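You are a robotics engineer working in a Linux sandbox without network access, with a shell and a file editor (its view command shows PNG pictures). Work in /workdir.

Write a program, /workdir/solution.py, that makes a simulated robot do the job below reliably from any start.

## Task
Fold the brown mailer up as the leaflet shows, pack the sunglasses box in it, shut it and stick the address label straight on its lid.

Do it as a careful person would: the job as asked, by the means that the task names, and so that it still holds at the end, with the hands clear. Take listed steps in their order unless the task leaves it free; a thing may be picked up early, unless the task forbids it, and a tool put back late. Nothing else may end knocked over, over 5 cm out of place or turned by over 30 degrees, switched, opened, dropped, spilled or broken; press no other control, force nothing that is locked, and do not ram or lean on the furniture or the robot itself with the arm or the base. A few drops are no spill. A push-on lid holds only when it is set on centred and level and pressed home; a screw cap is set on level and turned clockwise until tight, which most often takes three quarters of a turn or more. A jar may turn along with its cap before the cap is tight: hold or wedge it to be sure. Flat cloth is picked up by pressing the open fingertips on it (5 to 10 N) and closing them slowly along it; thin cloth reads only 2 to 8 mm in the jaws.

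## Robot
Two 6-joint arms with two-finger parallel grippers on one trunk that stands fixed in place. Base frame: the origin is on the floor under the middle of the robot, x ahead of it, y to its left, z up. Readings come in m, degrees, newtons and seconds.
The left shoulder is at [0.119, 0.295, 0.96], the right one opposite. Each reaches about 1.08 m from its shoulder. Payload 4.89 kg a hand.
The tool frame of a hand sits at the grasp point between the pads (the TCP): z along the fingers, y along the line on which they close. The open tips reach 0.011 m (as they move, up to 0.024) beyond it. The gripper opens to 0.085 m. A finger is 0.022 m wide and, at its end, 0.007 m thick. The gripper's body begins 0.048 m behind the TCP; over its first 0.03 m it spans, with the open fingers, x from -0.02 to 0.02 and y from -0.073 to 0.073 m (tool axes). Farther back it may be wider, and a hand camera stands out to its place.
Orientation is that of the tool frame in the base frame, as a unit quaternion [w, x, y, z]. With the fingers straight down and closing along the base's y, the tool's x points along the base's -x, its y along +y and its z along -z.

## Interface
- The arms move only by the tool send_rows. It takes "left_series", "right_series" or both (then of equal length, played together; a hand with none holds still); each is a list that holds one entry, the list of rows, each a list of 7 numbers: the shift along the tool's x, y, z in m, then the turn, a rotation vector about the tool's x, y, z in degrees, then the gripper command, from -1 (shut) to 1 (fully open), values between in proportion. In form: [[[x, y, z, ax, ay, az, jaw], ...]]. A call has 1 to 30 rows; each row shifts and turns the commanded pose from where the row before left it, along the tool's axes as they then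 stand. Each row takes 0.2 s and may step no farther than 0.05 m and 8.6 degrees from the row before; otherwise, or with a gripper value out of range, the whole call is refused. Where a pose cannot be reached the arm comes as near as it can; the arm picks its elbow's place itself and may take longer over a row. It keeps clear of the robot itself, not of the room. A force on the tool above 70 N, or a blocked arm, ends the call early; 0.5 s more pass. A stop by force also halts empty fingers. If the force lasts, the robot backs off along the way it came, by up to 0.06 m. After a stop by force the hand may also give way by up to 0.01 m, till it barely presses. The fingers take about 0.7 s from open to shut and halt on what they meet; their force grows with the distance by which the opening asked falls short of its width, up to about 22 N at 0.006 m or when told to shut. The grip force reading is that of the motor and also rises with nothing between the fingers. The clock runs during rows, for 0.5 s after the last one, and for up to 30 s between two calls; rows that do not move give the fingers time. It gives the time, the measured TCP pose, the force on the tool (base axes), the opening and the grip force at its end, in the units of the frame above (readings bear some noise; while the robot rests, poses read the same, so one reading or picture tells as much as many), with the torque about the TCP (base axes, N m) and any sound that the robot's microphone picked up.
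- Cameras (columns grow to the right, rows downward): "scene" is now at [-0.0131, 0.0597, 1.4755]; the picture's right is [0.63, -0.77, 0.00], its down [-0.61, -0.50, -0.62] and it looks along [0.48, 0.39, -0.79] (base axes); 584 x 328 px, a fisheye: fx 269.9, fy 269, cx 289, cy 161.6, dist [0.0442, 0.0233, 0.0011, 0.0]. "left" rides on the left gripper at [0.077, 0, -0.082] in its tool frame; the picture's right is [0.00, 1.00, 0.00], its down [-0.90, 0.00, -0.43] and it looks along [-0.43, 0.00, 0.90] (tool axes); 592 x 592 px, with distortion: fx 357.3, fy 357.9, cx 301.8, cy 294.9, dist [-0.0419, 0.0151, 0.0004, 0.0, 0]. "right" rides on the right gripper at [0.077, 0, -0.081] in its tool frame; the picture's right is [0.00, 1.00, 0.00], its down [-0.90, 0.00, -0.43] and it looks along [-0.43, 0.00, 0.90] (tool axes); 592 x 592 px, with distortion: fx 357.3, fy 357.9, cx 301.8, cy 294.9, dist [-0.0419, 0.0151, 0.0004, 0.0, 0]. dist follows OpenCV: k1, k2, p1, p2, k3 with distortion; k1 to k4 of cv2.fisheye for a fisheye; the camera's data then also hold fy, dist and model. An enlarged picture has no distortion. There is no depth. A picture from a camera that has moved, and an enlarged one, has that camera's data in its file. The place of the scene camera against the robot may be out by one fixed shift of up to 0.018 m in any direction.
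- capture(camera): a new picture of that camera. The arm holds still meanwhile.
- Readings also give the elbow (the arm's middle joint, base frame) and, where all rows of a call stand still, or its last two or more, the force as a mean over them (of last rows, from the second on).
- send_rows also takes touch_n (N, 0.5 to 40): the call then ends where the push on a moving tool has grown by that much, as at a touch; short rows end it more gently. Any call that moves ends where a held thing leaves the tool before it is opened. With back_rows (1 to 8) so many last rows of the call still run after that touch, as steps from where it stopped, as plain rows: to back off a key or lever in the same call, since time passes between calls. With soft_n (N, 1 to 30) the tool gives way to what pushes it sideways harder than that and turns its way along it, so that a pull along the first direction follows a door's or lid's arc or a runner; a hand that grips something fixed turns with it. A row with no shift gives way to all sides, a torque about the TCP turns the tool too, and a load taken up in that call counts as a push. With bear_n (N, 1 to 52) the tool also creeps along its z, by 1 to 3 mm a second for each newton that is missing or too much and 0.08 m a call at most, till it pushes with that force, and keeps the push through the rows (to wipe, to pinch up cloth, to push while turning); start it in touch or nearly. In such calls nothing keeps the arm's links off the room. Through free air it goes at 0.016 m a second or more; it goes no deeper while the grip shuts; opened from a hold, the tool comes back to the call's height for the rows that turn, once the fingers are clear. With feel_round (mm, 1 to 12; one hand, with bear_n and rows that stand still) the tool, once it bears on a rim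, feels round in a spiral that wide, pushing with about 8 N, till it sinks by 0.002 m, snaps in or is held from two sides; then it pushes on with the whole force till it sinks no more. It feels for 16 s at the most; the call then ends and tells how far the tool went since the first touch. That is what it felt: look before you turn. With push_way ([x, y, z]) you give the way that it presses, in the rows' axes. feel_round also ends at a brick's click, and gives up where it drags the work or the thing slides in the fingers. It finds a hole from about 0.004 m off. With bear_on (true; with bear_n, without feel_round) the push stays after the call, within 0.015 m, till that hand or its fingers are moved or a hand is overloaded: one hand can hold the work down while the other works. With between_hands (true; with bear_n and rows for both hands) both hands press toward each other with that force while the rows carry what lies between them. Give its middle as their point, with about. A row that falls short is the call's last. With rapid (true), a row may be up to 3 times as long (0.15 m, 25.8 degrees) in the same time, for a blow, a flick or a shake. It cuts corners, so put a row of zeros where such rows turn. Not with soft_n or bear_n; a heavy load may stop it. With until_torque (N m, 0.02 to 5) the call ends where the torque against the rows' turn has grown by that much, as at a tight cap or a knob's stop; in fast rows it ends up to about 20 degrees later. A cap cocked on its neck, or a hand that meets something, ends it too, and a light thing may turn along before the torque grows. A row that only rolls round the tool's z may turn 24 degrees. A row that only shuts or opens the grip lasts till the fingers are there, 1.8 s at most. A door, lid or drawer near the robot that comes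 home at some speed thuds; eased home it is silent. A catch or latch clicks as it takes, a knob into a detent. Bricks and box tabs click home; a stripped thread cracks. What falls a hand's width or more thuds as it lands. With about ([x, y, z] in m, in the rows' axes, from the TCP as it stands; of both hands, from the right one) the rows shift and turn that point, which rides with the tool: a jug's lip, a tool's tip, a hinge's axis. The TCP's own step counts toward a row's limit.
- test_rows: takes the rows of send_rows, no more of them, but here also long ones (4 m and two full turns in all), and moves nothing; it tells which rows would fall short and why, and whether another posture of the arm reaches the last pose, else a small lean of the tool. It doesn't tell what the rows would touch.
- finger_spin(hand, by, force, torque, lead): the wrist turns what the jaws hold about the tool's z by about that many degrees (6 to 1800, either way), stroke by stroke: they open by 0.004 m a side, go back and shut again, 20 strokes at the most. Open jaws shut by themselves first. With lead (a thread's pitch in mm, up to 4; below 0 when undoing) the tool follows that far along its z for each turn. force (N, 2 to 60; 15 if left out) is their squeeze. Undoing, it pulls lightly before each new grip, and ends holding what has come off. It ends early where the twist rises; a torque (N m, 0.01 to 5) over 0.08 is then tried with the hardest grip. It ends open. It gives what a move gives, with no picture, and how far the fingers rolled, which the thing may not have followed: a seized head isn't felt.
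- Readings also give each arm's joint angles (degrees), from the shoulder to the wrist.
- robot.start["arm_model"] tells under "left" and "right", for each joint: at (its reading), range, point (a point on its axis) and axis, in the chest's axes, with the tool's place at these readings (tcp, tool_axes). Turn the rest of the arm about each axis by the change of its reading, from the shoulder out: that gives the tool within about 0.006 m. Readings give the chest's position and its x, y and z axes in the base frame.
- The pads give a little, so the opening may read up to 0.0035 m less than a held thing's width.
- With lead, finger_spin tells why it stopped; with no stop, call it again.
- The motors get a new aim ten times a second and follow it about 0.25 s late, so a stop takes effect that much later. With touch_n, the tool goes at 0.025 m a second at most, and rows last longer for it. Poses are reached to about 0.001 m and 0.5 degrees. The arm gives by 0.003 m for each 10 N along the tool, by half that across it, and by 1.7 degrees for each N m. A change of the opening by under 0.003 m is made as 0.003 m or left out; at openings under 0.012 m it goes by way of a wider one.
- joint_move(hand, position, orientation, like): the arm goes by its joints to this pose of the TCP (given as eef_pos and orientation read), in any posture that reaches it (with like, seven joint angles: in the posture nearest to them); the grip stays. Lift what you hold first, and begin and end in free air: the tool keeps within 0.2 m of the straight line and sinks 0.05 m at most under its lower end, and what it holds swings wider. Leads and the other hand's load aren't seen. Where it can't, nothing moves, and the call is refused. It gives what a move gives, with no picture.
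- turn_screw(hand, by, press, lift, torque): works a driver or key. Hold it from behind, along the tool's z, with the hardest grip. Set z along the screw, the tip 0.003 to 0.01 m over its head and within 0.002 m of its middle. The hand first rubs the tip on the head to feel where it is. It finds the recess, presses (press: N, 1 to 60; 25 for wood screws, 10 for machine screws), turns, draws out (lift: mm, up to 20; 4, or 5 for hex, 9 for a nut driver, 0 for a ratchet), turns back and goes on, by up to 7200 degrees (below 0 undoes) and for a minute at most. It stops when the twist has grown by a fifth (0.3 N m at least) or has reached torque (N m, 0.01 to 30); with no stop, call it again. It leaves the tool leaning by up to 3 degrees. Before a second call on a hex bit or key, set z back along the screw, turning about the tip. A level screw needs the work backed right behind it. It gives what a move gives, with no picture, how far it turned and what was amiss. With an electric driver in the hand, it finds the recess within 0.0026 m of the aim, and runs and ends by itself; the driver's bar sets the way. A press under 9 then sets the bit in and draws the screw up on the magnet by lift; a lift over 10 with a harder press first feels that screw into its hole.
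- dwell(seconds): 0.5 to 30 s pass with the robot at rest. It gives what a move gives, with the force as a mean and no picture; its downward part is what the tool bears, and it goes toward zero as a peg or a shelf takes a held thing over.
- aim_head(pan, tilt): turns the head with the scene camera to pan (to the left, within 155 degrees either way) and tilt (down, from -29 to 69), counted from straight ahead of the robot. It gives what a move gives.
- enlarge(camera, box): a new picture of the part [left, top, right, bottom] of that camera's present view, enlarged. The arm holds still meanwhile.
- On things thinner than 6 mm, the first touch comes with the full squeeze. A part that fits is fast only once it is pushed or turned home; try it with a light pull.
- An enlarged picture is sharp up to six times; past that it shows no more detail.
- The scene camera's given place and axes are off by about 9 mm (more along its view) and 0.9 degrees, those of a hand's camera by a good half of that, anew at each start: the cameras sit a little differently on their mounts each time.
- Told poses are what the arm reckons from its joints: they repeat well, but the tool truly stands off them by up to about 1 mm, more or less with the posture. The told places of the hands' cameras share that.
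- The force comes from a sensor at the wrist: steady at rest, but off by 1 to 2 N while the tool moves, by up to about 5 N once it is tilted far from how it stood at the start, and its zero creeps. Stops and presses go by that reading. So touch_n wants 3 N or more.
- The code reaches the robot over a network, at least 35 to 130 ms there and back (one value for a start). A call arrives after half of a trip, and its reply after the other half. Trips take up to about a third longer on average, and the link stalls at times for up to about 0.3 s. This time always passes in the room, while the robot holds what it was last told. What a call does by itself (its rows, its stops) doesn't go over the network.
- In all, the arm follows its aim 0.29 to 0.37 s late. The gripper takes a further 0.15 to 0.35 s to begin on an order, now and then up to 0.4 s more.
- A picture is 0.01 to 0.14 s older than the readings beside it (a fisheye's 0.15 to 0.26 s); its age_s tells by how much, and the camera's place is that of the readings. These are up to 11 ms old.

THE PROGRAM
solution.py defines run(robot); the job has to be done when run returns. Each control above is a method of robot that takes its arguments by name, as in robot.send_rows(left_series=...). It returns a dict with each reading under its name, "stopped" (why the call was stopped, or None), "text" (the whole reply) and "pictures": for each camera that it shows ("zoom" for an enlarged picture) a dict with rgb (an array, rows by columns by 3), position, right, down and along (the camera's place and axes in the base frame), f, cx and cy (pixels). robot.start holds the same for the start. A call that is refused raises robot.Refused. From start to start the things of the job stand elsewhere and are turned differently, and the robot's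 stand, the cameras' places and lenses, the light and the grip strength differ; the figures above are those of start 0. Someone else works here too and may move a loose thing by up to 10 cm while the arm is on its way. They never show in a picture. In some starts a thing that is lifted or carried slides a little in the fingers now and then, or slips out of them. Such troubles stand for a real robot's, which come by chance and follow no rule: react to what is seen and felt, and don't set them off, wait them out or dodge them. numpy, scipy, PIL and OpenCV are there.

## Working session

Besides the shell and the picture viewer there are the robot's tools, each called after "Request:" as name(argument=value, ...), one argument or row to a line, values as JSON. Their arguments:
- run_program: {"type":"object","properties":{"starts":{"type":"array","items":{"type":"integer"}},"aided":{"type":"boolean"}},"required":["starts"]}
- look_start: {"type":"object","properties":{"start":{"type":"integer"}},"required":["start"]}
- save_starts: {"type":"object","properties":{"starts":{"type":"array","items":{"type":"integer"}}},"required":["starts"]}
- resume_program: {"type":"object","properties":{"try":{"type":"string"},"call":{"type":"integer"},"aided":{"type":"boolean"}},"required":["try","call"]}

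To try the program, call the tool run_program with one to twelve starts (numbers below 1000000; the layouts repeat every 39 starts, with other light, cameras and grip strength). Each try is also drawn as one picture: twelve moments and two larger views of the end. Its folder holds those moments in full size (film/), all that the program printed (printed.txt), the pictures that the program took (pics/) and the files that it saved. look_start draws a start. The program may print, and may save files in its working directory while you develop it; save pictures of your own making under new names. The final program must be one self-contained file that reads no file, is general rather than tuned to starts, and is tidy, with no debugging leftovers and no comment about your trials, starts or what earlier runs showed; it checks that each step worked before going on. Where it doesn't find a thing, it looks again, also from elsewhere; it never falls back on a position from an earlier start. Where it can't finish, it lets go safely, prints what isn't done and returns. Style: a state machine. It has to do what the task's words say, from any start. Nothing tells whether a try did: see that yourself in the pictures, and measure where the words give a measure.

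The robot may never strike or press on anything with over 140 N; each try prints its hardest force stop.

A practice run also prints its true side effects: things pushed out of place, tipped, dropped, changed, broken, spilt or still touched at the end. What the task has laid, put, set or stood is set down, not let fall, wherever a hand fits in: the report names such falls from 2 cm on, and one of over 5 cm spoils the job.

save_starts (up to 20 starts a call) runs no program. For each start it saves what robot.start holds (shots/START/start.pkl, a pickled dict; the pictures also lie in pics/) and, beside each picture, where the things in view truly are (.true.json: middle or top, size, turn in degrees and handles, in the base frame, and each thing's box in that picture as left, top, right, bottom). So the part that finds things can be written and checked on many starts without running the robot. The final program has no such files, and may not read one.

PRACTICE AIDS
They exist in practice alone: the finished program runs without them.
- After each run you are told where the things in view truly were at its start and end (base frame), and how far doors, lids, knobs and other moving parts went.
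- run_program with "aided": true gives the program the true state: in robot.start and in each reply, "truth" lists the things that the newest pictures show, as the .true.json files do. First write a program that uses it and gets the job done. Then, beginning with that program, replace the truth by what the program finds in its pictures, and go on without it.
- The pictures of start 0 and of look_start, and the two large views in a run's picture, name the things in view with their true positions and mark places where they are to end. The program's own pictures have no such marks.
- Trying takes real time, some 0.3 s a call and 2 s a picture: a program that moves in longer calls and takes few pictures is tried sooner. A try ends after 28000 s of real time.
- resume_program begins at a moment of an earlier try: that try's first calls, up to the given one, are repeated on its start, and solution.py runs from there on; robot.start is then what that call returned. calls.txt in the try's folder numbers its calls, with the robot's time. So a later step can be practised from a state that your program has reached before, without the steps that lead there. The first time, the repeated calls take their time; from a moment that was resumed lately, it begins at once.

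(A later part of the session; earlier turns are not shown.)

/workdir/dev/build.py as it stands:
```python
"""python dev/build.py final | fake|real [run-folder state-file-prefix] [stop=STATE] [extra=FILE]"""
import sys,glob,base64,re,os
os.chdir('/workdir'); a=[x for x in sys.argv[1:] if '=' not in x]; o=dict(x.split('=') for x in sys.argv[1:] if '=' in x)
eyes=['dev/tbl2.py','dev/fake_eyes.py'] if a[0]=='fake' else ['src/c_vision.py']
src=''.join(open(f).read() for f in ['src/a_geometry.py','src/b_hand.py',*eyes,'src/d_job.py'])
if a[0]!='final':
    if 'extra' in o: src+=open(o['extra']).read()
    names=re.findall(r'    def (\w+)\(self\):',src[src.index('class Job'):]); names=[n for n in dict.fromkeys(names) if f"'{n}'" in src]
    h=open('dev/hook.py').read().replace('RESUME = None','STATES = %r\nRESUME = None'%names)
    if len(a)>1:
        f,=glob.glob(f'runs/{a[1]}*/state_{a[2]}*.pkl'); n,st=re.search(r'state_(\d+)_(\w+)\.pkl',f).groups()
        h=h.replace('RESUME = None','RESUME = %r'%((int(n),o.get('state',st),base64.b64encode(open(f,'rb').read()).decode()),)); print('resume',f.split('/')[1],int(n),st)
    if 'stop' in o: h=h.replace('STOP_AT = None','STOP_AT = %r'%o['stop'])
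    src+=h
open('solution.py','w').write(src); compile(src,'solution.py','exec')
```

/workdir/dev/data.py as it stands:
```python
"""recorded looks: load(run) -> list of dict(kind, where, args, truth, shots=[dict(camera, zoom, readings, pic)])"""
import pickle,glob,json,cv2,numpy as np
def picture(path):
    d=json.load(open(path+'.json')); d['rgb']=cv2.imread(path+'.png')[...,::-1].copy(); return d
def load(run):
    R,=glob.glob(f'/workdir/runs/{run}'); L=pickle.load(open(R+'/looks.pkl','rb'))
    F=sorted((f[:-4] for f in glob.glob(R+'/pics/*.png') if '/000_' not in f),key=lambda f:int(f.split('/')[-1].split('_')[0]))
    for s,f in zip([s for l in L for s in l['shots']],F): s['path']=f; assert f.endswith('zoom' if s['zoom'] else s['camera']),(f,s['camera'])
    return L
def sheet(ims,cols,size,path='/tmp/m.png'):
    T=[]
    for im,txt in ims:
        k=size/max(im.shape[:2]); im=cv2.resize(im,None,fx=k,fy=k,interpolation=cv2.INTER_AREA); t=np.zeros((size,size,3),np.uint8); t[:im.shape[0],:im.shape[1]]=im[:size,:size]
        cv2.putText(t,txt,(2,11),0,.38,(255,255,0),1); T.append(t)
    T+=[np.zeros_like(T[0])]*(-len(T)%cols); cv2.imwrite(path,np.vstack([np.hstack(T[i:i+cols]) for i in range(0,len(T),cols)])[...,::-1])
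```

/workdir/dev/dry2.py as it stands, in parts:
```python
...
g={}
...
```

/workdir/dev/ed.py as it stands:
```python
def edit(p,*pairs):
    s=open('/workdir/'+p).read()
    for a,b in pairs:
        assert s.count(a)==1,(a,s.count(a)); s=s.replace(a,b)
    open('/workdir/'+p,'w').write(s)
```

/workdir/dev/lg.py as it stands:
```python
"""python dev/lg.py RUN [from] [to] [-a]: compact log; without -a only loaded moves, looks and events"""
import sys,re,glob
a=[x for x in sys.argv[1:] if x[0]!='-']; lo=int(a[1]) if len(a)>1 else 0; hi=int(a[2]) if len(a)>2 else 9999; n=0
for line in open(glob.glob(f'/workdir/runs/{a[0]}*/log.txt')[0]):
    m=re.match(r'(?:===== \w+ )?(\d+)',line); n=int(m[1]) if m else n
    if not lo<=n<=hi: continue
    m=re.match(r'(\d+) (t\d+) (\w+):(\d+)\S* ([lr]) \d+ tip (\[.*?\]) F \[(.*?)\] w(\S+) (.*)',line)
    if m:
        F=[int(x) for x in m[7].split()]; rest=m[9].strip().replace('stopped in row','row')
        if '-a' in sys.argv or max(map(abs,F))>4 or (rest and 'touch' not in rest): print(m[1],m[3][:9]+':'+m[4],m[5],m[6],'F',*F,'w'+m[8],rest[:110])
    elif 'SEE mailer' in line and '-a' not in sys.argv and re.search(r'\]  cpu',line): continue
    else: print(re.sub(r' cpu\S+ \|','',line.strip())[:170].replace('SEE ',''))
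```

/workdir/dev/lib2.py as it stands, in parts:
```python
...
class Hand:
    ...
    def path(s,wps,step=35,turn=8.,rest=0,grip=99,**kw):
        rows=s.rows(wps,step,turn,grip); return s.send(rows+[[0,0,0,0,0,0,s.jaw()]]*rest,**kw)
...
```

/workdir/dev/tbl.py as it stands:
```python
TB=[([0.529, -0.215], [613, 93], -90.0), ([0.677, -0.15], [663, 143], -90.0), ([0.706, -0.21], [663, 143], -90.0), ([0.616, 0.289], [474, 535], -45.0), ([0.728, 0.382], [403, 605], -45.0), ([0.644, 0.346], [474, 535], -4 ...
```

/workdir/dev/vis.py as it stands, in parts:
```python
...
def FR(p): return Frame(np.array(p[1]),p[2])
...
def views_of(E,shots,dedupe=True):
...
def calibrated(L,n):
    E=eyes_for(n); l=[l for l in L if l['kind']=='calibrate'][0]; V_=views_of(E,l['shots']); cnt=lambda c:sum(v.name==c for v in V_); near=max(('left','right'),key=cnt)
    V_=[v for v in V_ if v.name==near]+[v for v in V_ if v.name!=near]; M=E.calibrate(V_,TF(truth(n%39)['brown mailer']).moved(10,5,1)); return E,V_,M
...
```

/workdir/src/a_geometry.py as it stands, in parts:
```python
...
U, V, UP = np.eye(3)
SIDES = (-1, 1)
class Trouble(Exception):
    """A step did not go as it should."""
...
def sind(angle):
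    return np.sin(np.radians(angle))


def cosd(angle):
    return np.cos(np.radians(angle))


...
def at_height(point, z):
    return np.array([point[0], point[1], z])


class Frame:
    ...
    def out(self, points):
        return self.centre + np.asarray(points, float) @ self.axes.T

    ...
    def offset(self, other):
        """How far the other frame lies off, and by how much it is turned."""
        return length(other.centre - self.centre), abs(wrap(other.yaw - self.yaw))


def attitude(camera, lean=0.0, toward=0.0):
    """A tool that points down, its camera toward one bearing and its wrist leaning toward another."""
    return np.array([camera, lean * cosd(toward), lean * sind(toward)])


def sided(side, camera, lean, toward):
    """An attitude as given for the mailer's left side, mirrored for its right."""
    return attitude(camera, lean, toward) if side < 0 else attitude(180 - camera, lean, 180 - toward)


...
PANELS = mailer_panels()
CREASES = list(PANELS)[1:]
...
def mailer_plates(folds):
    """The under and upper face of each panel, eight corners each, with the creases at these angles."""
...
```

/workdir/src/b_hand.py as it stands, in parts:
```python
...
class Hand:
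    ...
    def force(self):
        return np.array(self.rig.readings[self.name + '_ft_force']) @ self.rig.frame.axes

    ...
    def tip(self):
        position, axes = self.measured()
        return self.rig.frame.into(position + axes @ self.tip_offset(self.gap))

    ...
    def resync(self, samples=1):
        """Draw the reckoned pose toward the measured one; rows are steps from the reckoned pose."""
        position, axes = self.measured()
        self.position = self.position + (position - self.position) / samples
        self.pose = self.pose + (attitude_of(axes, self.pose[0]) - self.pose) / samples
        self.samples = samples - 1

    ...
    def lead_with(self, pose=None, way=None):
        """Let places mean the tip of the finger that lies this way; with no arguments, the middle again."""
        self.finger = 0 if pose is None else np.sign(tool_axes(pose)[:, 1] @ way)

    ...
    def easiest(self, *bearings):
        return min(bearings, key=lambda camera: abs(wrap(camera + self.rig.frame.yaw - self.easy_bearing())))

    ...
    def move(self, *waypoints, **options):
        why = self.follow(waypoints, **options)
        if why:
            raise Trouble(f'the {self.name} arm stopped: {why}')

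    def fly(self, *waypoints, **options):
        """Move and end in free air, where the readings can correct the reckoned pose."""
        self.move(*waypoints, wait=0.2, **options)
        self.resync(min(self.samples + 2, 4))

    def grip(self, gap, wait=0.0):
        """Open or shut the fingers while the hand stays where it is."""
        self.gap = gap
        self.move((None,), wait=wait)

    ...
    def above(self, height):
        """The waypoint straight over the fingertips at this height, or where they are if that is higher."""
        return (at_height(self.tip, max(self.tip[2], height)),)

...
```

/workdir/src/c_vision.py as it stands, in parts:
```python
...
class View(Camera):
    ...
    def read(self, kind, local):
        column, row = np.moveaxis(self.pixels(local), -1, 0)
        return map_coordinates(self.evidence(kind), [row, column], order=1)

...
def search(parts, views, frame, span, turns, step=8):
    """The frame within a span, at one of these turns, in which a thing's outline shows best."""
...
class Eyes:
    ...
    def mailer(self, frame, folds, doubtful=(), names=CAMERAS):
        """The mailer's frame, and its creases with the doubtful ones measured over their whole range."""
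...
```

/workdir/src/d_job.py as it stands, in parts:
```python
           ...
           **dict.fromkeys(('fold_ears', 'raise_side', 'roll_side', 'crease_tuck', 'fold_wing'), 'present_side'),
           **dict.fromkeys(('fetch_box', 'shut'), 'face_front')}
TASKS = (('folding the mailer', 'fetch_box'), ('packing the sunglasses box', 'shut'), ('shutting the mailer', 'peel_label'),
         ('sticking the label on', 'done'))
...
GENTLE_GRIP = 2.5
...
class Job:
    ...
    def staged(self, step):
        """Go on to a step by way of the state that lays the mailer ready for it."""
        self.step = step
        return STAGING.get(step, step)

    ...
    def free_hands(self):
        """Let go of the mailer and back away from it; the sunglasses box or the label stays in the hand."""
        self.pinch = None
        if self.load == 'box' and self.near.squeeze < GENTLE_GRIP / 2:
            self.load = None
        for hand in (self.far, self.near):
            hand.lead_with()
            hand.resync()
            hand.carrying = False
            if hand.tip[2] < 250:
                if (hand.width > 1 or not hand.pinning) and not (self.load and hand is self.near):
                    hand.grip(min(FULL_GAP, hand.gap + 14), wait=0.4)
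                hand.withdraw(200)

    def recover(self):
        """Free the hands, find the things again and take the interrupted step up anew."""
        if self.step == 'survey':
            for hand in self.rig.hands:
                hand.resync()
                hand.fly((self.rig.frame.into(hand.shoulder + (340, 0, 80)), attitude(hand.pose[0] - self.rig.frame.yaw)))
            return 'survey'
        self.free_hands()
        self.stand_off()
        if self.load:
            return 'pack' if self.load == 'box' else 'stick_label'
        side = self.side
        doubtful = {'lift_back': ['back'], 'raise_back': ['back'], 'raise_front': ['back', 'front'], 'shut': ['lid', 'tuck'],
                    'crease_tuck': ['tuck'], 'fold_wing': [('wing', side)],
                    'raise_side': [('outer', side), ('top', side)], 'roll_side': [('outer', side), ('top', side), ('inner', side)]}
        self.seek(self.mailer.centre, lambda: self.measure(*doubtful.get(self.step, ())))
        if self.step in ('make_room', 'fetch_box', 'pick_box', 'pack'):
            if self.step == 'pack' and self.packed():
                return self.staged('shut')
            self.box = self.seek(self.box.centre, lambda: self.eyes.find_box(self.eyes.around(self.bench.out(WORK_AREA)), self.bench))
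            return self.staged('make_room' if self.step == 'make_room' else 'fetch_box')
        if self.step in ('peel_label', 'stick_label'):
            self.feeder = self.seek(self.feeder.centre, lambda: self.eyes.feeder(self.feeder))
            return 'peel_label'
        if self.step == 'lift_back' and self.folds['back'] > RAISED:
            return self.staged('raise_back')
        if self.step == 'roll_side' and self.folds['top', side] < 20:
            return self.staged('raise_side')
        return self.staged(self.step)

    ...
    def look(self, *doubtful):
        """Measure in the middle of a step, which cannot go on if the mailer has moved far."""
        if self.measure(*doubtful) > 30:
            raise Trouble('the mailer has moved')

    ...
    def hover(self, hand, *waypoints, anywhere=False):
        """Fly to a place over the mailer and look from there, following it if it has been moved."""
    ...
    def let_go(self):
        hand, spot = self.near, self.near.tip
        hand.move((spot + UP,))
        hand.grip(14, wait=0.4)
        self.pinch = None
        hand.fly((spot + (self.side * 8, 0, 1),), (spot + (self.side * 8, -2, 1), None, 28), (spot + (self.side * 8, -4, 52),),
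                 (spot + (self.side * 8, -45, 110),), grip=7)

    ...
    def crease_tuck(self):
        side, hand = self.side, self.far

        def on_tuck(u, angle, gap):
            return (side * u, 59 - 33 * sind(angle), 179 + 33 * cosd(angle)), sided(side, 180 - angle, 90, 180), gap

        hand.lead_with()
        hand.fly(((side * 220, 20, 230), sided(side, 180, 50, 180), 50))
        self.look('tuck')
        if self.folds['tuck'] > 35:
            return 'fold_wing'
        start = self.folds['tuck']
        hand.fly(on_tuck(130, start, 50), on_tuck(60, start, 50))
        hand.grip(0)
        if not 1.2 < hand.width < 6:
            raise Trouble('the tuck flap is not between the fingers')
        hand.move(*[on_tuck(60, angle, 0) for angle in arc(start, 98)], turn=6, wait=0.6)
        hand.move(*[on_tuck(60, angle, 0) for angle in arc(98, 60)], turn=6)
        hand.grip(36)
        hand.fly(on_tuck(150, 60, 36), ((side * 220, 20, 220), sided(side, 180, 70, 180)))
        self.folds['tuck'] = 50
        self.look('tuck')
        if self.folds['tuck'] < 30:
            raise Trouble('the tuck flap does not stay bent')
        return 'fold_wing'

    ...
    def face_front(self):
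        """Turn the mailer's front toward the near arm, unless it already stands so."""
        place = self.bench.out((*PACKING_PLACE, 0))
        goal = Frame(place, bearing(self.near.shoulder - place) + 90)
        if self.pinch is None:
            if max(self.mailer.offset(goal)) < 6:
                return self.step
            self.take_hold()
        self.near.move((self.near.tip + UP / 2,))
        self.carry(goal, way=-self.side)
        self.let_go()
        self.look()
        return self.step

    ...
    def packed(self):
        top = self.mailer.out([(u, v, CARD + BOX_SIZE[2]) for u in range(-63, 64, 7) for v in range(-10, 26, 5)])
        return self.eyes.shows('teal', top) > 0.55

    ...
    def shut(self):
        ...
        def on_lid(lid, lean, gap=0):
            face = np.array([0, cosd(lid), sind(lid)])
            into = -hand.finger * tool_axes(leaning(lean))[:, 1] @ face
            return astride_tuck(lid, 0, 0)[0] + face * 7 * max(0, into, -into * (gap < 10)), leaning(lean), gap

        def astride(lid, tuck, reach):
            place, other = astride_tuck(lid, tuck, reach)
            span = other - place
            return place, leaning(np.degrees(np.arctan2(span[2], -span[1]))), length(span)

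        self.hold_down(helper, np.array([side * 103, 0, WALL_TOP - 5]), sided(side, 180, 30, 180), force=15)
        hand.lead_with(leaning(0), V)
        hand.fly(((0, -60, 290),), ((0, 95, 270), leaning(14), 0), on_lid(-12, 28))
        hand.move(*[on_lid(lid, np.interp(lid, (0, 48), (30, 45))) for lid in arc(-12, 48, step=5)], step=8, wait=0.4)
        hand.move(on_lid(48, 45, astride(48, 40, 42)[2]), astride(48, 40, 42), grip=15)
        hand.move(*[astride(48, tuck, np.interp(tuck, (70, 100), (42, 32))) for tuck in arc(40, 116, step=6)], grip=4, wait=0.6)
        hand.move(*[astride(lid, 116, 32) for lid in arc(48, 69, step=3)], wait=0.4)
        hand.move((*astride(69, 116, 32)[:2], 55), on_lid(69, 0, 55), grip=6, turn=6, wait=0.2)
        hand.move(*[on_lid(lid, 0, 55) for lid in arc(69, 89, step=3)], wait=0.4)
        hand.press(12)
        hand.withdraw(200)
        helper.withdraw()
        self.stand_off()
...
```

Request:
resume_program(
  try="054_start109",
  call=352,
  aided=true,
)

```text
start 109: the program ran to its end; ended at 678 s after 18 calls; force stops 0; side effects: po mailer lid is still touched; picture: runs/055_start109/film.png
truly, at the start (base frame, m): brown mailer middle [0.618, -0.133, 0.741], turned -80.0 degrees; sunglasses box middle [0.541, -0.483, 0.758], turned -125.0 degrees; brown mailer inside top [0.622, -0.132, 0.743], turned -80.0 degrees; address label middle [0.751, -0.465, 0.815], turned -97.0 degrees; brown mailer left outer wall middle [0.595, -0.005, 0.741], turned to -0.0 degrees (shut 90.0, open 0.0); brown mailer left wall top middle [0.589, 0.03, 0.741], turned to 0.0 degrees (shut 90.0, open 0.0); brown mailer left front ear middle [0.509, -0.029, 0.741], turned to -0.0 degrees (shut 90.0,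 open 0.0); brown mailer left inner wall middle [0.584, 0.063, 0.741], turned to 0.0 degrees (shut 90.0, open 0.0); ear grip middle [0.613, 0.143, 0.764], turned -90.0 degrees; brown mailer left back ear middle [0.685, 0.002, 0.741], turned to 0.0 degrees (shut 90.0, open 0.0); brow pad middle [0.543, 0.143, 0.754], turned -90.0 degrees; brown mailer front wall middle [0.529, -0.148, 0.741], turned to 0.0 degrees (shut 90.0, open 0.0); side shield middle [0.687, 0.143, 0.772], turned -90.0 degrees; left sport temple middle [0.766, 0.149, 0.816], turned -90.0 degrees; brown mailer back wall middle [0.707, -0.117, 0.741], turned to -0.0 degrees (shut 90.0, open 0.0); brown mailer right front ear middle [0.551, -0.267, 0.741], turned to -0.0 degrees (shut 90.0, open 0.0)
truly, at the end (base frame, m): brown mailer middle [0.561, -0.178, 0.741], turned -80.0 degrees; sunglasses box middle [0.576, -0.173, 0.761], turned -79.0 degrees; brown mailer inside top [0.565, -0.177, 0.743], turned -80.0 degrees; brown mailer lid middle [0.606, -0.17, 0.861], turned to 10.6 degrees (shut 90.0, open 0.0); brown mailer left wall top middle [0.544, -0.084, 0.805], turned to 87.0 degrees (shut 90.0, open 0.0); brown mailer left outer wall middle [0.544, -0.081, 0.773], turned to 89.6 degrees (shut 90.0, open 0.0); brown mailer left back ear middle [0.576, -0.079, 0.771], turned to 89.5 degrees (shut 90.0, open 0.0); brown mailer left inner wall middle [0.545, -0.088, 0.774], turned to 92.3 degrees (shut 90.0, open 0.0); brown mailer left front ear middle [0.512, -0.09, 0.772], turned to 89.5 degrees (shut 90.0, open 0.0); brown mailer left lid wing middle [0.568, -0.086, 0.857], turned to 84.0 degrees (shut 90.0, open 0.0); brown mailer tuck flap middle [0.57, -0.176, 0.93], turned to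 49.5 degrees (shut 90.0, open 0.0); brown mailer back wall middle [0.618, -0.168, 0.773], turned to 91.2 degrees (shut 90.0, open 0.0); brown mailer right lid wing middle [0.598, -0.258, 0.857], turned to 93.7 degrees (shut 90.0, open 0.0); brown mailer front wall middle [0.503, -0.188, 0.773], turned to 90.4 degrees (shut 90.0, open 0.0); brown mailer right wall top middle [0.577, -0.272, 0.805], turned to 86.6 degrees (shut 90.0, open 0.0); brown mailer right back ear middle [0.609, -0.266, 0.771], turned to 89.5 degrees (shut 90.0, open 0.0)
truly, parts that move: brown mailer left outer wall turns from 90 (shut) to 0 (open) degrees: -0 at the start, -0 to 90.5 on the way, 89.6 at the end; brown mailer left wall top turns from 90 (shut) to 0 (open) degrees: 0 at the start, -0.3 to 96.4 on the way, 87 at the end; brown mailer left front ear turns from 90 (shut) to 0 (open) degrees: -0 at the start, -1.6 to 160.3 on the way, 89.5 at the end; brown mailer left inner wall turns from 90 (shut) to 0 (open) degrees: 0 at the start, 0 to 109.5 on the way, 92.3 at the end; brown mailer left back ear turns from 90 (shut) to 0 (open) degrees: 0 at the start, -73.3 to 156.9 on the way, 89.5 at the end; brown mailer front wall turns from 90 (shut) to 0 (open) degrees: 0 at the start, -1.1 to 135.1 on the way, 90.4 at the end; brown mailer back wall turns from 90 (shut) to 0 (open) degrees: -0 at the start, -0.6 to 160.8 on the way, 91.2 at the end; brown mailer right front ear turns from 90 (shut) to 0 (open) degrees: -0 at the start, -1.6 to 160.9 on the way, 89.5 at the end
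352 shut;
```

```bash
cd /workdir && python dev/lg.py 055 352 400 -a | cut -c1-170; cat dev/dry2.py
```

```text
===== shut 352
353 hover:1094 l [-169 -0 174] F 3 -2 -2 w0.0 M=[-442 165 1 26] B=[-447 173 21 26] L=[-134 305 75 -7] tuck=50 fw=90 lid=-1 rwing=94 lwing=84 rwt=87 lwt=82 r
356 mailer [-441 165 27] err 0.7 -0.0 0.5 
357 hold_down:1110 l [-141 -1 126] F 2 -1 -1 w0.0 
358 hold_down:1110 l [-105 -1 62] F 2 -1 -1 w0.0 row 21 touch bw=90
359 hold_down:1110 l [-104 -1 61] F 1 -4 14 w0.0 
361 mailer [-441 166 27] err 1.3 0.1 0.5 
362 shut:1676 r [-1 88 270] F 1 0 1 w2.3 PIN[-105 -1 61][0 -4 14] M=[-441 165 1 26] B=[-447 174 21 26]
363 shut:1676 r [-0 84 146] F 2 0 2 w0.0 PIN[-105 -1 61][0 -4 14]
364 shut:1677 r [-0 77 147] F 1 1 2 w0.0 PIN[-105 -1 61][-1 -3 15]
365 shut:1677 r [-0 64 149] F 2 1 2 w0.0 PIN[-105 -1 61][-1 -3 15] lid=1
366 shut:1677 r [-0 49 149] F 1 2 3 w0.0 PIN[-105 -1 61][-1 -3 15] lid=8 bw=91
367 shut:1677 r [-0 35 146] F 2 4 2 w0.0 PIN[-105 -1 61][0 -3 14] M=[-441 164 1 26] B=[-446 173 21 25] lid=16
368 shut:1677 r [0 21 141] F 4 5 5 w0.0 PIN[-104 -1 61][1 -3 14] M=[-439 163 1 25] B=[-444 171 21 24] lid=24 lwt=83
369 shut:1677 r [0 8 132] F 2 2 3 w0.0 PIN[-105 -1 39][3 -1 -1] M=[-424 126 1 9] B=[-428 140 21 11] lid=11 lwt=87 liw=92
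370 shut:1677 r [1 -3 123] F 3 3 3 w0.0 PIN[-105 -1 38][3 -2 -1] M=[-421 114 1 10] B=[-426 129 21 11]
"""offline dry run of src/: python dev/dry2.py [layouts]"""
import sys,os,pickle,numpy as np
sys.path.insert(0,'/workdir/dev'); import card; from dry import body,dbox; from kin import Arm; from layouts import tb,truth
from scipy.spatial.transform import Rotation as Rot
from scipy.spatial.distance import cdist
W='/workdir/'
g={}
for f in ('src/a_geometry.py','src/b_hand.py','src/c_vision.py','src/d_job.py'): exec(compile(open(W+f).read(),f,'exec'),g)
Frame=g['Frame']; block=g['block']; import cv2
class Eyes:
    def __init__(s,rig): s.rig=rig; s.T={t['name']:Frame(np.array(t['centre'])*1000,t['yaw']) for t in rig.readings['truth'] if 'yaw' in t and 'centre' in t}
    def around(s,*a,**k): return []
    def find_blank(s): return s.T['brown mailer']
    def calibrate(s,v,f): return f
    def bench(s,v,f): return s.rig.robot.T.moved(747,-166)
    def find_box(s,*a): return s.rig.robot.job.box or s.T['sunglasses box']
    def find_feeder(s,*a): return s.T['address label']
    def mailer(s,f,folds,*a): return f,folds
    def box(s,f): return f
    feeder=box
    def posed(s,name,kind,solids,place,axes,*a,**k): return place,axes
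    def shows(s,*a): return 1
class FreeMap(g['FreeMap']):
    def __init__(F,bench,views,known):
        F.bench=bench; T=bench.moved(-747,166); c=np.zeros((200,240),np.uint8)
        for P in (T.out(block((-500,-135,0),(30,420,1))[0,0]),T.out(block((0,290,0),(900,600,1))[0,0])): cv2.fillPoly(c,[F.cell_of(P).astype(np.int32)],1)
        F.cells=c==0
g['Eyes']=Eyes; g['FreeMap']=FreeMap
KEY={'front':'fw','back':'bw','lid':'lid','tuck':'tuck'}
for s_,k in((-1,'l'),(1,'r')):
    for a,b in(('front ear','fe'),('back ear','be'),('outer','ow'),('top','wt'),('inner','iw'),('wing','wing')): KEY[a,s_]=k+b
SKIP={'lift_back':'all','raise_back':'bw lid tuck Nwing Fwing','raise_front':'fw','fold_ears':'Sbe Sfe Swing','raise_side':'Sow Swt Siw','roll_side':'Sow Swt Siw Sbe Sfe','crease_tuck':'tuck','fold_wing':'Swing','shut':'lid tuck lwing rwing','align':'all','rub_label':'lid'}
class Dry:
    class Refused(Exception): pass
    def __init__(s,n):
        s.start=dict(pickle.load(open(f'{W}shots/{n}/start.pkl','rb'))); o,y=tb[n]; s.T=Frame(o*1000,y); s.start['truth']=list(truth(n).values())
        s.pose={}; s.g={}; s.B={}
        for h in('left','right'):
            w,x,y,z=s.start[h+'_orientation']; s.pose[h]=np.array(s.start[h+'_eef_pos']),Rot.from_quat([x,y,z,w]).as_matrix(); s.g[h]=85; s.B[h]=body(h,*s.pose[h],85)
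        s.n=s.t=0; s.out=[]; s.A=None
    def reply(s,stopped=None):
        r=dict(stopped=stopped,text='heard: click, click',time=s.t)
        for h,(p,R) in s.pose.items():
            x,y,z,w=Rot.from_matrix(R).as_quat(); r.update({h+'_eef_pos':p,h+'_orientation':[w,x,y,z],h+'_gripper_width':(53.7 if abs(s.g[h]-52)<.1 and s.state in('pack','pick_box') else max(s.g[h],3))/1000,h+'_ft_force':[0,0,0],h+'_finger_force':5})
        return r
    def send_rows(s,**kw):
        s.n+=1; worst={}; stop=None; J=s.job
        def note(k,v,lim):
            if v<lim: worst[k]=min(v,worst.get(k,1e9))
        h='left' if 'left_series' in kw else 'right'; rows=kw[h+'_series'][0]; assert len(rows)<=30
        A={KEY[k]:v for k,v in J.folds.items()}; lr=lambda k:'l' if k<0 else 'r'
        skip=SKIP.get(s.state,'').replace('S',lr(J.side)).replace('N','l').replace('F','r').split()
        P=[(n,card.points(n,A)) for n in card.PAN if n not in skip and not(n=='base' or n[1:] in('ow','wt','iw') and abs(A.get(n[0]+'ow',0))<5)]
        cp=np.vstack([p for n,p in P]); cn=sum([[n]*len(p) for n,p in P],[]); M=J.mailer; c,Mr=M.centre,M.axes
        held=J.near.carrying and J.pinch is not None and h==J.near.name
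        if held and not s.held: p,R=s.pose[h]; s.held=(R.T@(c-p*1000),R.T@Mr)
        if not held: s.held=None
        z0=None
        for r in rows:
            s.t+=.2; p,R=s.pose[h]; assert np.linalg.norm(r[:3])<=.05 and np.linalg.norm(r[3:6])<=8.6,(s.state,r)
            same=not any(abs(x)>1e-9 for x in r[:6]) and abs((r[6]+1)*42.5-s.g[h])<.01
            p,R=p+R@r[:3],R@Rot.from_rotvec(r[3:6],degrees=True).as_matrix(); s.g[h]=(r[6]+1)*42.5; s.pose[h]=p,R
            if same: continue
            s.B[h]=X,k,Q=body(h,p,R,s.g[h])
            for nm,lim in(('reach',8),('elbow',3),('shoulder',4),('roll',5),('wrist',15)): note(nm,Q[nm],lim)
            Y=s.B['left' if h=='right' else 'right'][0]
            note('arms',(cdist(X[:,:3],Y[:,:3])-X[:,3:]-Y[:,3]).min(),30)
            note('slab',dbox(np.vstack([X[:k],X[k+14:-3]]),(-200,-520,0),(170,520,800)),40)
            note('self',(cdist(X[:k,:3],X[k:k+26,:3])-X[k:k+26,3]).min(),25)
            T=np.c_[s.T.into(X[:,:3]),X[:,3]]; OB=[('board',(-500,-135,0),(30,200,12),5),('brow',(-400,-80,0),(24,-60,21),5),('grips',(-400,-12,0),(8,12,40),5),('shields',(-400,58,0),(6,88,53),8),('temples',(-200,120,0),(10,190,145),15),('wall',(735,-2000,-700),(900,900,2000),20)]
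            for nm,lo,hi,lim in OB+[('table',(-500,-166,-30),(747,420,0),-1)]: note(nm,dbox(T,lo,hi),lim)
            T2=T.copy(); T2[:,1]-=.33*np.clip(T[:,2],0,215); note('leaflet',dbox(T2,(130,290,0),(480,330,215)),15)
            def things(X,pre=''):
                if J.feeder: note(pre+'feeder',dbox(np.c_[J.feeder.into(X[:,:3]),X[:,3]],(-57,-50 if s.state!='peel_label' else -20,0),(57,86,76 if s.state!='peel_label' else 74)),10 if s.state!='peel_label' else 1)
                if J.box and s.state not in('pack','fetch_box','make_room','pick_box') and J.box.offset(M)[0]>30: note(pre+'teal',dbox(np.c_[J.box.into(X[:,:3]),X[:,3]],(-78,-27,0),(78,27,36)),10)
            things(X)
            if s.state=='pack' and J.near.carrying and h==J.near.name:
                Z=(p*1000+np.array([(x,y,z) for x in np.linspace(-78,78,14) for y in(-27,27) for z in(8,42)])@R.T); note('TEAL/card',cdist(Z,cp@Mr.T+c).min()-1.5,5); note('TEAL/feeder',dbox(np.c_[J.feeder.into(Z),np.zeros(len(Z))],(-57,-50,0),(57,86,76)),10)
            if held:
                c=p*1000+R@s.held[0]; Mr=R@s.held[1]; Pw=np.vstack([card.points(n,A)[::3] for n in card.PAN])@Mr.T+c; Z=np.c_[Pw,np.zeros(len(Pw))]; things(Z,'card-')
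                for nm,lo,hi in (('board',(-500,-135,0),(30,200,12)),('leaflet',(130,290,0),(480,330,215))): note('card-'+nm,dbox(np.c_[s.T.into(Pw),Z[:,3]],lo,hi),8)
                note('card-other',(cdist(Pw,Y[:,:3])-Y[:,3]).min(),30)
            if 'all' not in skip and not held:
                Pw=cp@Mr.T+c
                for part,(dd,j) in card.clear((Pw-p*1000)@R,s.g[h]).items():
                    if not(J.pinch is not None and h==J.near.name or s.where().startswith(('take_hold','let_go'))) or cn[j]!='fw': note(part+'/'+cn[j],dd,1 if part in('pad','back') else 5)
                note('arm/card',(cdist(Pw[::3],X[k:,:3])-X[k:,3]).min(),15)
            if 'touch_n' in kw and s.where().startswith(('shove','hold_down','slide','lift_back','roll')) and r is rows[-3]: stop='force changed by'; break
        s.t+=.6
        if worst: s.out.append((s.where()+h[0],worst))
        return s.reply(stop)
    def where(s):
        f=sys._getframe(1)
        while 'd_job' not in f.f_code.co_filename: f=f.f_back
        return '%s:%d'%(f.f_code.co_name,f.f_lineno)+('<'+s.state[:7] if f.f_code.co_name!=s.state else '')+' '
res={}
for n in map(int,sys.argv[1:] or (2,31,8,4,3,22,35,11,17,27)):
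    d=Dry(n); d.held=None; d.job=J=g['Job'](d); d.state='survey'; moves=[]
    tb_,sb=J.turn_blank,J.slide_blank
    J.turn_blank=lambda t,r:(moves.append('%.0f'%t),tb_(t,r)); J.slide_blank=lambda p,r:(moves.append(str(J.bench.into(p)[:2].round())),sb(p,r))
    while d.state!='done':
        if d.state not in g['STAGING'].values(): J.step=d.state
        try: d.state=getattr(J,d.state)()
        except g['Trouble'] as e: print(n,d.state,e); break
    print(n,'calls',d.n,'time %.0f'%d.t,' '.join(moves),'skew',[round(x) for x in J.near.pose])
    for k,w in d.out:
        for a,v in w.items(): e=res.setdefault(k,{}).setdefault(a,{}); e[n]=min(v,e.get(n,1e9))
for k,w in sorted(res.items(),key=lambda k:int(k[0].split(':')[1].split('<')[0].split()[0])): print(k,'; '.join('%s %.0f(%s)'%(a,min(e.values()),','.join(map(str,sorted(e,key=e.get)[:2]))+'+'*(len(e)>2)) for a,e in w.items()))
```

```bash
cd /workdir; cat dev/replay2.py; sed -n 1,40p dev/dry.py | grep -n "Q" | cut -c1-330
```

```text
"""python dev/replay2.py RUN [calls..]: replay mailer looks with nominal folds; shows doubtful scans"""
exec(open('/workdir/dev/vis.py').read())
SET=dict(x.split('=') for x in sys.argv if '=' in x); sys.argv=[x for x in sys.argv if '=' not in x]; run=sys.argv[1]; n=int(run.split('start')[1]); L=load(run); E,_,M=calibrated(L,n); B=None
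for l in L:
    if l['kind']!='mailer': continue
    if len(sys.argv)>2 and str(l['call']) not in sys.argv[2:]: continue
    a=l['args']; doubt=[tuple(x) if isinstance(x,list) else x for x in (a[2] if len(a)>2 else [])]
    V_=views_of(E,l['shots']); V_=[v for v in V_ if len(a)<4 or v.name in a[3]]
    if not V_: continue
    E.around=lambda *a,**k:V_; E.shares=[]; f0={k:a[1].get(k,0) for k in CREASES}
    f0.update({k:float(v) for k,v in SET.items()})
    try: F,f=E.mailer(FR(a[0]),f0,doubt)
    except Lost: print(l['call'],'LOST',E.shares); continue
    B=FR(l['bench']); print(l['call'],l['where'].split('<')[-1].split(':')[0],B.into(F.centre)[:2],round(wrap(F.yaw-B.yaw),1),E.shares,''.join(v.name[0] for v in V_),' '.join('%s%.0f(%.0f)%s'%(SHORT[k],f[k],f0[k],'*'*(k in doubt)) for k in CREASES if abs(f[k]-f0[k])>3.5 or k in doubt))
```

```bash
cd /workdir && cat > /tmp/wings.py <<'E'
exec(open('/workdir/dev/vis.py').read())
import re
for run in sys.argv[1:]:
    n=int(run.split('start')[1]); L=load(run)
    E,_,M=calibrated(L,n); out=[]
    for l in L:
        if l['kind']!='mailer' or not re.search('pack|face_front|hover.*hold_down',l['where']) or l['folds'][('wing',1)]<50 or l['folds']['lid']>50: continue
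        a=l['args']; V_=[v for v in views_of(E,l['shots']) if len(a)<4 or v.name in a[3]]
        E.around=lambda *a,**k:V_; E.shares=[]; f0={k:a[1].get(k,0) for k in CREASES}; f0.update({('wing',1):92,('wing',-1):92})
        F,f=E.mailer(FR(a[0]),f0,[('wing',-1),('wing',1)])
        T=[l['truth']['brown mailer %s lid wing'%s]['now'] for s in('left','right')]
        out.append('%d %s %.0f/%.0f %.0f/%.0f'%(l['call'],l['where'][:4],f['wing',-1],T[0],f['wing',1],T[1]))
    print(run,' | '.join(out))
E
python /tmp/wings.py 054_start109 054_start82 054_start87 054_start97 054_start91 054_start114 2>&1 | tail -12; grep -n "wrist" dev/dry.py | cut -c1-420
```

```text
054_start109 349 meas 84/84 91/94
054_start82 323 meas 91/92 91/91
054_start87 359 meas 90/92 91/91
054_start97 367 meas 91/92 88/92
054_start91 358 meas 93/92 91/92
054_start114 397 meas 92/92 93/92
27:    return np.vstack([np.c_[G,np.zeros(len(G))],C]),len(G),dict(reach=817-L,elbow=164-el,shoulder=95+90-np.degrees(sh),roll=175-abs(roll),wrist=np.degrees(np.arcsin(min(sw,1))))
67:                for nm,lim in(('reach',8),('elbow',3),('shoulder',4),('roll',5),('wrist',15)): note(nm,J[nm],lim)
```

```bash
cd /workdir && sed -n 12,27p dev/dry.py | cut -c1-300
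```

```text
def grip(g):
    t=tipz(g); P=[FIX]; k=g/85
    for b,y,x in ((-t,g/2+7,11),(-t+7,g/2+13.5,11),(-t+37,g/2+20,11),(25+10*k,30+48*k,15),(45,48+30*k,18),(65,66+12*k,18),(80+15*k,55+23*k,21)):
        P.append([(i*x,j*y,-b) for i in(-1,0,1) for j in(-1,1)])
    P.append([(i*11,j*g/2,t-d) for i in(-1,1) for j in(-1,1) for d in(0,18,37)])
    return np.vstack(P)
def seg(a,b,r,n=6): return np.c_[np.linspace(a,b,n),np.full(n,r)]
def body(h,p,R,g):
    p=p*1000; z=R[:,2]; W=p-242*z; sg=1 if h=='left' else -1; S0=np.array([60,420*sg,960.]); D=W-S0
    a=np.arctan2(D[1],D[0])+sg*np.arcsin(min(1,133/np.hypot(*D[:2]))); rad=np.array([np.cos(a),np.sin(a),0]); lat=-sg*np.array([-np.sin(a),np.cos(a),0])
    d=np.cross(lat,z)*sg; sw=np.linalg.norm(d); d=-d/sw; W1=W+99.7*d; x,y=(W1-S0)@rad,(W1-S0)[2]; L=np.hypot(x,y)
    Lc=np.clip(L,40,816.9); el=180-np.degrees(np.arccos((425**2+392**2-Lc**2)/2/425/392)); sh=np.arctan2(y,x)+np.arccos((425**2+Lc**2-392**2)/2/425/Lc)
    E=S0+425*(rad*np.cos(sh)+np.array([0,0,np.sin(sh)]))+6*lat; F=W1-127*lat
    roll=np.degrees(np.arctan2(np.cross(d,R[:,0])@z,d@R[:,0])); G=p+grip(g)@R.T
    C=np.vstack([seg(S0+138*lat,E+131*lat,60,10),seg(E+150*lat,E-10*lat,60,4),seg(E,F,42,12),seg(F-20*lat,W1,42),seg(W1+20*d,W,42),seg(W-20*z,W+100*z,42),seg(S0-[0,0,100],S0+[0,0,10],62,3)])
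    return np.vstack([np.c_[G,np.zeros(len(G))],C]),len(G),dict(reach=817-L,elbow=164-el,shoulder=95+90-np.degrees(sh),roll=175-abs(roll),wrist=np.degrees(np.arcsin(min(sw,1))))
```

```bash
cd /workdir && python - <<'E'
import sys; sys.path.insert(0,'dev')
from ed import edit
edit('dev/dry.py',("dict(reach=817-L,","dict(w1=273-(90-np.degrees(sh)+el+np.degrees(np.arctan2(-d[2],-d@rad))),reach=817-L,"))
edit('dev/dry2.py',("(('reach',8),('elbow',3)","(('w1',8),('reach',8),('elbow',3)"),("(53.7 if abs(s.g[h]-52)<.1","(53.7 if abs(s.g[h]-51)<.1"))
E
python dev/dry2.py 31 2 8 4 22 35 11 17 2>&1 | grep -E "w1|reach|elbow|roll |Trouble|not " | cut -c1-200
```

```text
over_box:277<pick_bo l reach 1(11)
raise_back:419 r wall 11(8,31+); reach 1(4)
raise_back:420 r reach 7(4)
fold_ears:552 r arms 21(17,22+); reach 6(17)
roll_side:591 r arms 19(22,35+); reach 4(17)
roll_side:595 r arms 24(22,35+); reach 6(17)
roll_side:615 r reach 5(17)
crease_tuck:630 l w1 2(31,8+)
crease_tuck:634 l w1 7(31); link/rwing 4(8,2+)
crease_tuck:635 l w1 8(31)
crease_tuck:637 l w1 -5(31,8+)
shut:784 l reach 4(11)
```

```bash
cd /workdir && python - <<'E'
import sys; sys.path.insert(0,'dev')
from ed import edit
edit('src/d_job.py',
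("""            return (side * u, 59 - 33 * sind(angle), 179 + 33 * cosd(angle)), sided(side, 180 - angle, 90, 180), gap
""","""            lean = np.interp(u, (60, 130), (90, 78))
            return (side * u, 59 - 33 * sind(angle), 179 + 33 * cosd(angle)), sided(side, 180 - angle, lean, 180), gap
"""),
("on_tuck(150, 60, 36), ((side * 220, 20, 220), sided(side, 180, 70, 180)))","on_tuck(130, 60, 36), ((side * 220, 20, 220), sided(side, 180, 60, 180)))"),
# free_hands
("""        self.pinch = None
        if self.load == 'box' and self.near.squeeze < GENTLE_GRIP / 2:
            self.load = None
        for hand in (self.far, self.near):
            hand.lead_with()
            hand.resync()
            hand.carrying = False
            if hand.tip[2] < 250:
""","""        if self.load == 'box' and self.near.squeeze < GENTLE_GRIP / 2:
            self.load = None
        for hand in (self.far, self.near):
            hand.lead_with()
            hand.resync()
            hand.carrying = False
            if hand is self.near and self.pinch is not None:
                self.rig.frame = self.mailer
                self.let_go()
            if hand.tip[2] < 250:
"""),
("""        hand, spot = self.near, self.near.tip
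        hand.move((spot + UP,))
        hand.grip(14, wait=0.4)
        self.pinch = None
""","""        hand, spot, self.pinch = self.near, self.near.tip, None
        hand.move((spot + UP,))
        hand.grip(14, wait=0.4)
"""),
# face_front
('''"""Turn the mailer's front toward the near arm, unless it already stands so."""''','''"""Turn the mailer's front toward the near arm, unless it stands so or its lid already hangs over it."""'''),
("if max(self.mailer.offset(goal)) < 6:","if max(self.mailer.offset(goal)) < 6 or self.folds['lid'] > 6:"),
("('fetch_box', 'shut'), 'face_front')","('fetch_box', 'square_wings'), 'face_front')"),
("('packing the sunglasses box', 'shut')","('packing the sunglasses box', 'square_wings')"),
("""            if self.step == 'pack' and self.packed():
                return self.staged('shut')""","""            if self.step == 'pack' and self.packed():
                return self.staged('square_wings')"""),
("""        if self.step == 'lift_back' and""","""        if self.step == 'shut':
            return self.staged('square_wings')
        if self.step == 'lift_back' and"""),
("""        return self.staged('shut')

    def shut(self):""","""        return self.staged('square_wings')

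    def square_wings(self):
        \"\"\"Nudge in a wing that stands out so far that it would land on the side wall.\"\"\"
        hand = self.near
        self.look(*[('wing', side) for side in SIDES])
        for side in SIDES:
            if self.folds['wing', side] < 89:
                self.folds['wing', side] = 93
                spot = mailer_plates(self.folds)[list(PANELS).index(('wing', side)), 0, 4:6].mean(axis=0) + (side * 11, 8, 0)
                beside = spot + side * 30 * U
                hand.lead_with()
                hand.fly(hand.above(260), (at_height(beside, 260), attitude(hand.easiest(0, 180)), 0), (beside,))
                hand.move((spot,), step=4, wait=1)
                hand.fly((beside,), (at_height(beside, 260),))
        return 'shut'

    def shut(self):"""),
("""        hand.move(on_lid(48, 45, astride(48, 40, 42)[2])""","""        if helper.force[2] < 7:
            raise Trouble('the mailer has slid from under the finger')
        hand.move(on_lid(48, 45, astride(48, 40, 42)[2])"""),
)
E
grep -n "STATES" dev/build.py | cut -c1-220; python dev/dry2.py 31 2 8 4 22 17 2>&1 | grep -E "crease_tuck|square|shut|Trouble|not |calls" | cut -c1-200
```

```text
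9:    h=open('dev/hook.py').read().replace('RESUME = None','STATES = %r\nRESUME = None'%names)
31 shut the mailer has slid from under the finger
31 calls 195 time 579 [-471.   39.] -10 [-464.   35.] skew [295, 41, 19]
2 shut the mailer has slid from under the finger
2 calls 189 time 561 -4 [-464.   35.] skew [291, 42, 16]
8 shut the mailer has slid from under the finger
8 calls 201 time 589 [-454.   48.] 10 [-464.   35.] skew [293, 41, 18]
4 shut the mailer has slid from under the finger
4 calls 195 time 577 -12 [-464.   35.] skew [285, 43, 12]
22 shut the mailer has slid from under the finger
22 calls 218 time 634 [-408.   82.] -30 [-405.   91.] -35 [-446.   68.] -35 [-464.   35.] skew [87, 45, -2]
17 shut the mailer has slid from under the finger
17 calls 222 time 639 [-405.   46.] -15 [-421.   57.] -24 [-476.   46.] -24 [-464.   35.] skew [91, 45, 0]
hold_down:221<shut l pad/low -2(8,2+)
hold_down:221<shut r pad/row -2(17,22)
crease_tuck:638 l w1 7(31); link/rwing 4(8,2+)
crease_tuck:638 r link/lwing 4(17,22)
crease_tuck:639 l w1 8(31)
```

```bash
cd /workdir && python - <<'E'
import sys; sys.path.insert(0,'dev')
from ed import edit
edit('src/d_job.py',("            if self.folds['wing', side] < 89:\n","            if self.folds['wing', side] < 89 and self.folds['lid'] < 25:\n"))
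edit('dev/dry2.py',("h+'_ft_force':[0,0,0]","h+'_ft_force':[0,0,14*any(x.pinning for x in s.job.rig.hands if x.name==h)]"),
("    def mailer(s,f,folds,*a): return f,folds","    def mailer(s,f,folds,d=(),*a): return f,{**folds,**({k:85 for k in d} if ('wing',1) in d and ('wing',-1) in d else {})}"))
E
sed -n 1,14p dev/build.py | cut -c1-250; python dev/dry2.py 31 2 4 22 17 11 2>&1 | grep -E "square|shut|Trouble|not |calls" | cut -c1-200
```

```text
"""python dev/build.py final | fake|real [run-folder state-file-prefix] [stop=STATE] [extra=FILE]"""
import sys,glob,base64,re,os
os.chdir('/workdir'); a=[x for x in sys.argv[1:] if '=' not in x]; o=dict(x.split('=') for x in sys.argv[1:] if '=' in x)
eyes=['dev/tbl2.py','dev/fake_eyes.py'] if a[0]=='fake' else ['src/c_vision.py']
src=''.join(open(f).read() for f in ['src/a_geometry.py','src/b_hand.py',*eyes,'src/d_job.py'])
if a[0]!='final':
    if 'extra' in o: src+=open(o['extra']).read()
    names=re.findall(r'    def (\w+)\(self\):',src[src.index('class Job'):]); names=[n for n in dict.fromkeys(names) if f"'{n}'" in src]
    h=open('dev/hook.py').read().replace('RESUME = None','STATES = %r\nRESUME = None'%names)
    if len(a)>1:
        f,=glob.glob(f'runs/{a[1]}*/state_{a[2]}*.pkl'); n,st=re.search(r'state_(\d+)_(\w+)\.pkl',f).groups()
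        h=h.replace('RESUME = None','RESUME = %r'%((int(n),o.get('state',st),base64.b64encode(open(f,'rb').read()).decode()),)); print('resume',f.split('/')[1],int(n),st)
    if 'stop' in o: h=h.replace('STOP_AT = None','STOP_AT = %r'%o['stop'])
    src+=h
31 calls 251 time 710 [-471.   39.] -10 [-464.   35.] skew [205, 0, 0]
2 calls 245 time 692 -4 [-464.   35.] skew [201, 0, 0]
4 calls 251 time 709 -12 [-464.   35.] skew [195, 0, 0]
22 calls 275 time 768 [-408.   82.] -30 [-405.   91.] -35 [-446.   68.] -35 [-464.   35.] skew [177, 0, 0]
17 calls 279 time 772 [-405.   46.] -15 [-421.   57.] -24 [-476.   46.] -24 [-464.   35.] skew [181, 0, 0]
11 calls 249 time 704 [-464.   35.] [-464.   35.] skew [174, 0, 0]
hover:205<shut r arms 6(11,17+)
hold_down:221<shut l pad/low -2(2,4+)
hold_down:221<shut r arms 3(11,17+); pad/row -2(17,22+)
square_wings:779 r body/tuck -5(4,2+); link/tuck -5(2,31+); pad/lwing -2(4,2+); pad/rwing -2(4,2+)
square_wings:779 l body/tuck -5(11,22+); link/tuck -5(22,17+); pad/lwing -2(22,17+); pad/rwing -2(11,22+)
shut:803 l reach 4(11)
shut:809 r pad/fw -2(31,4+)
shut:809 l pad/fw -2(11,17+)
```

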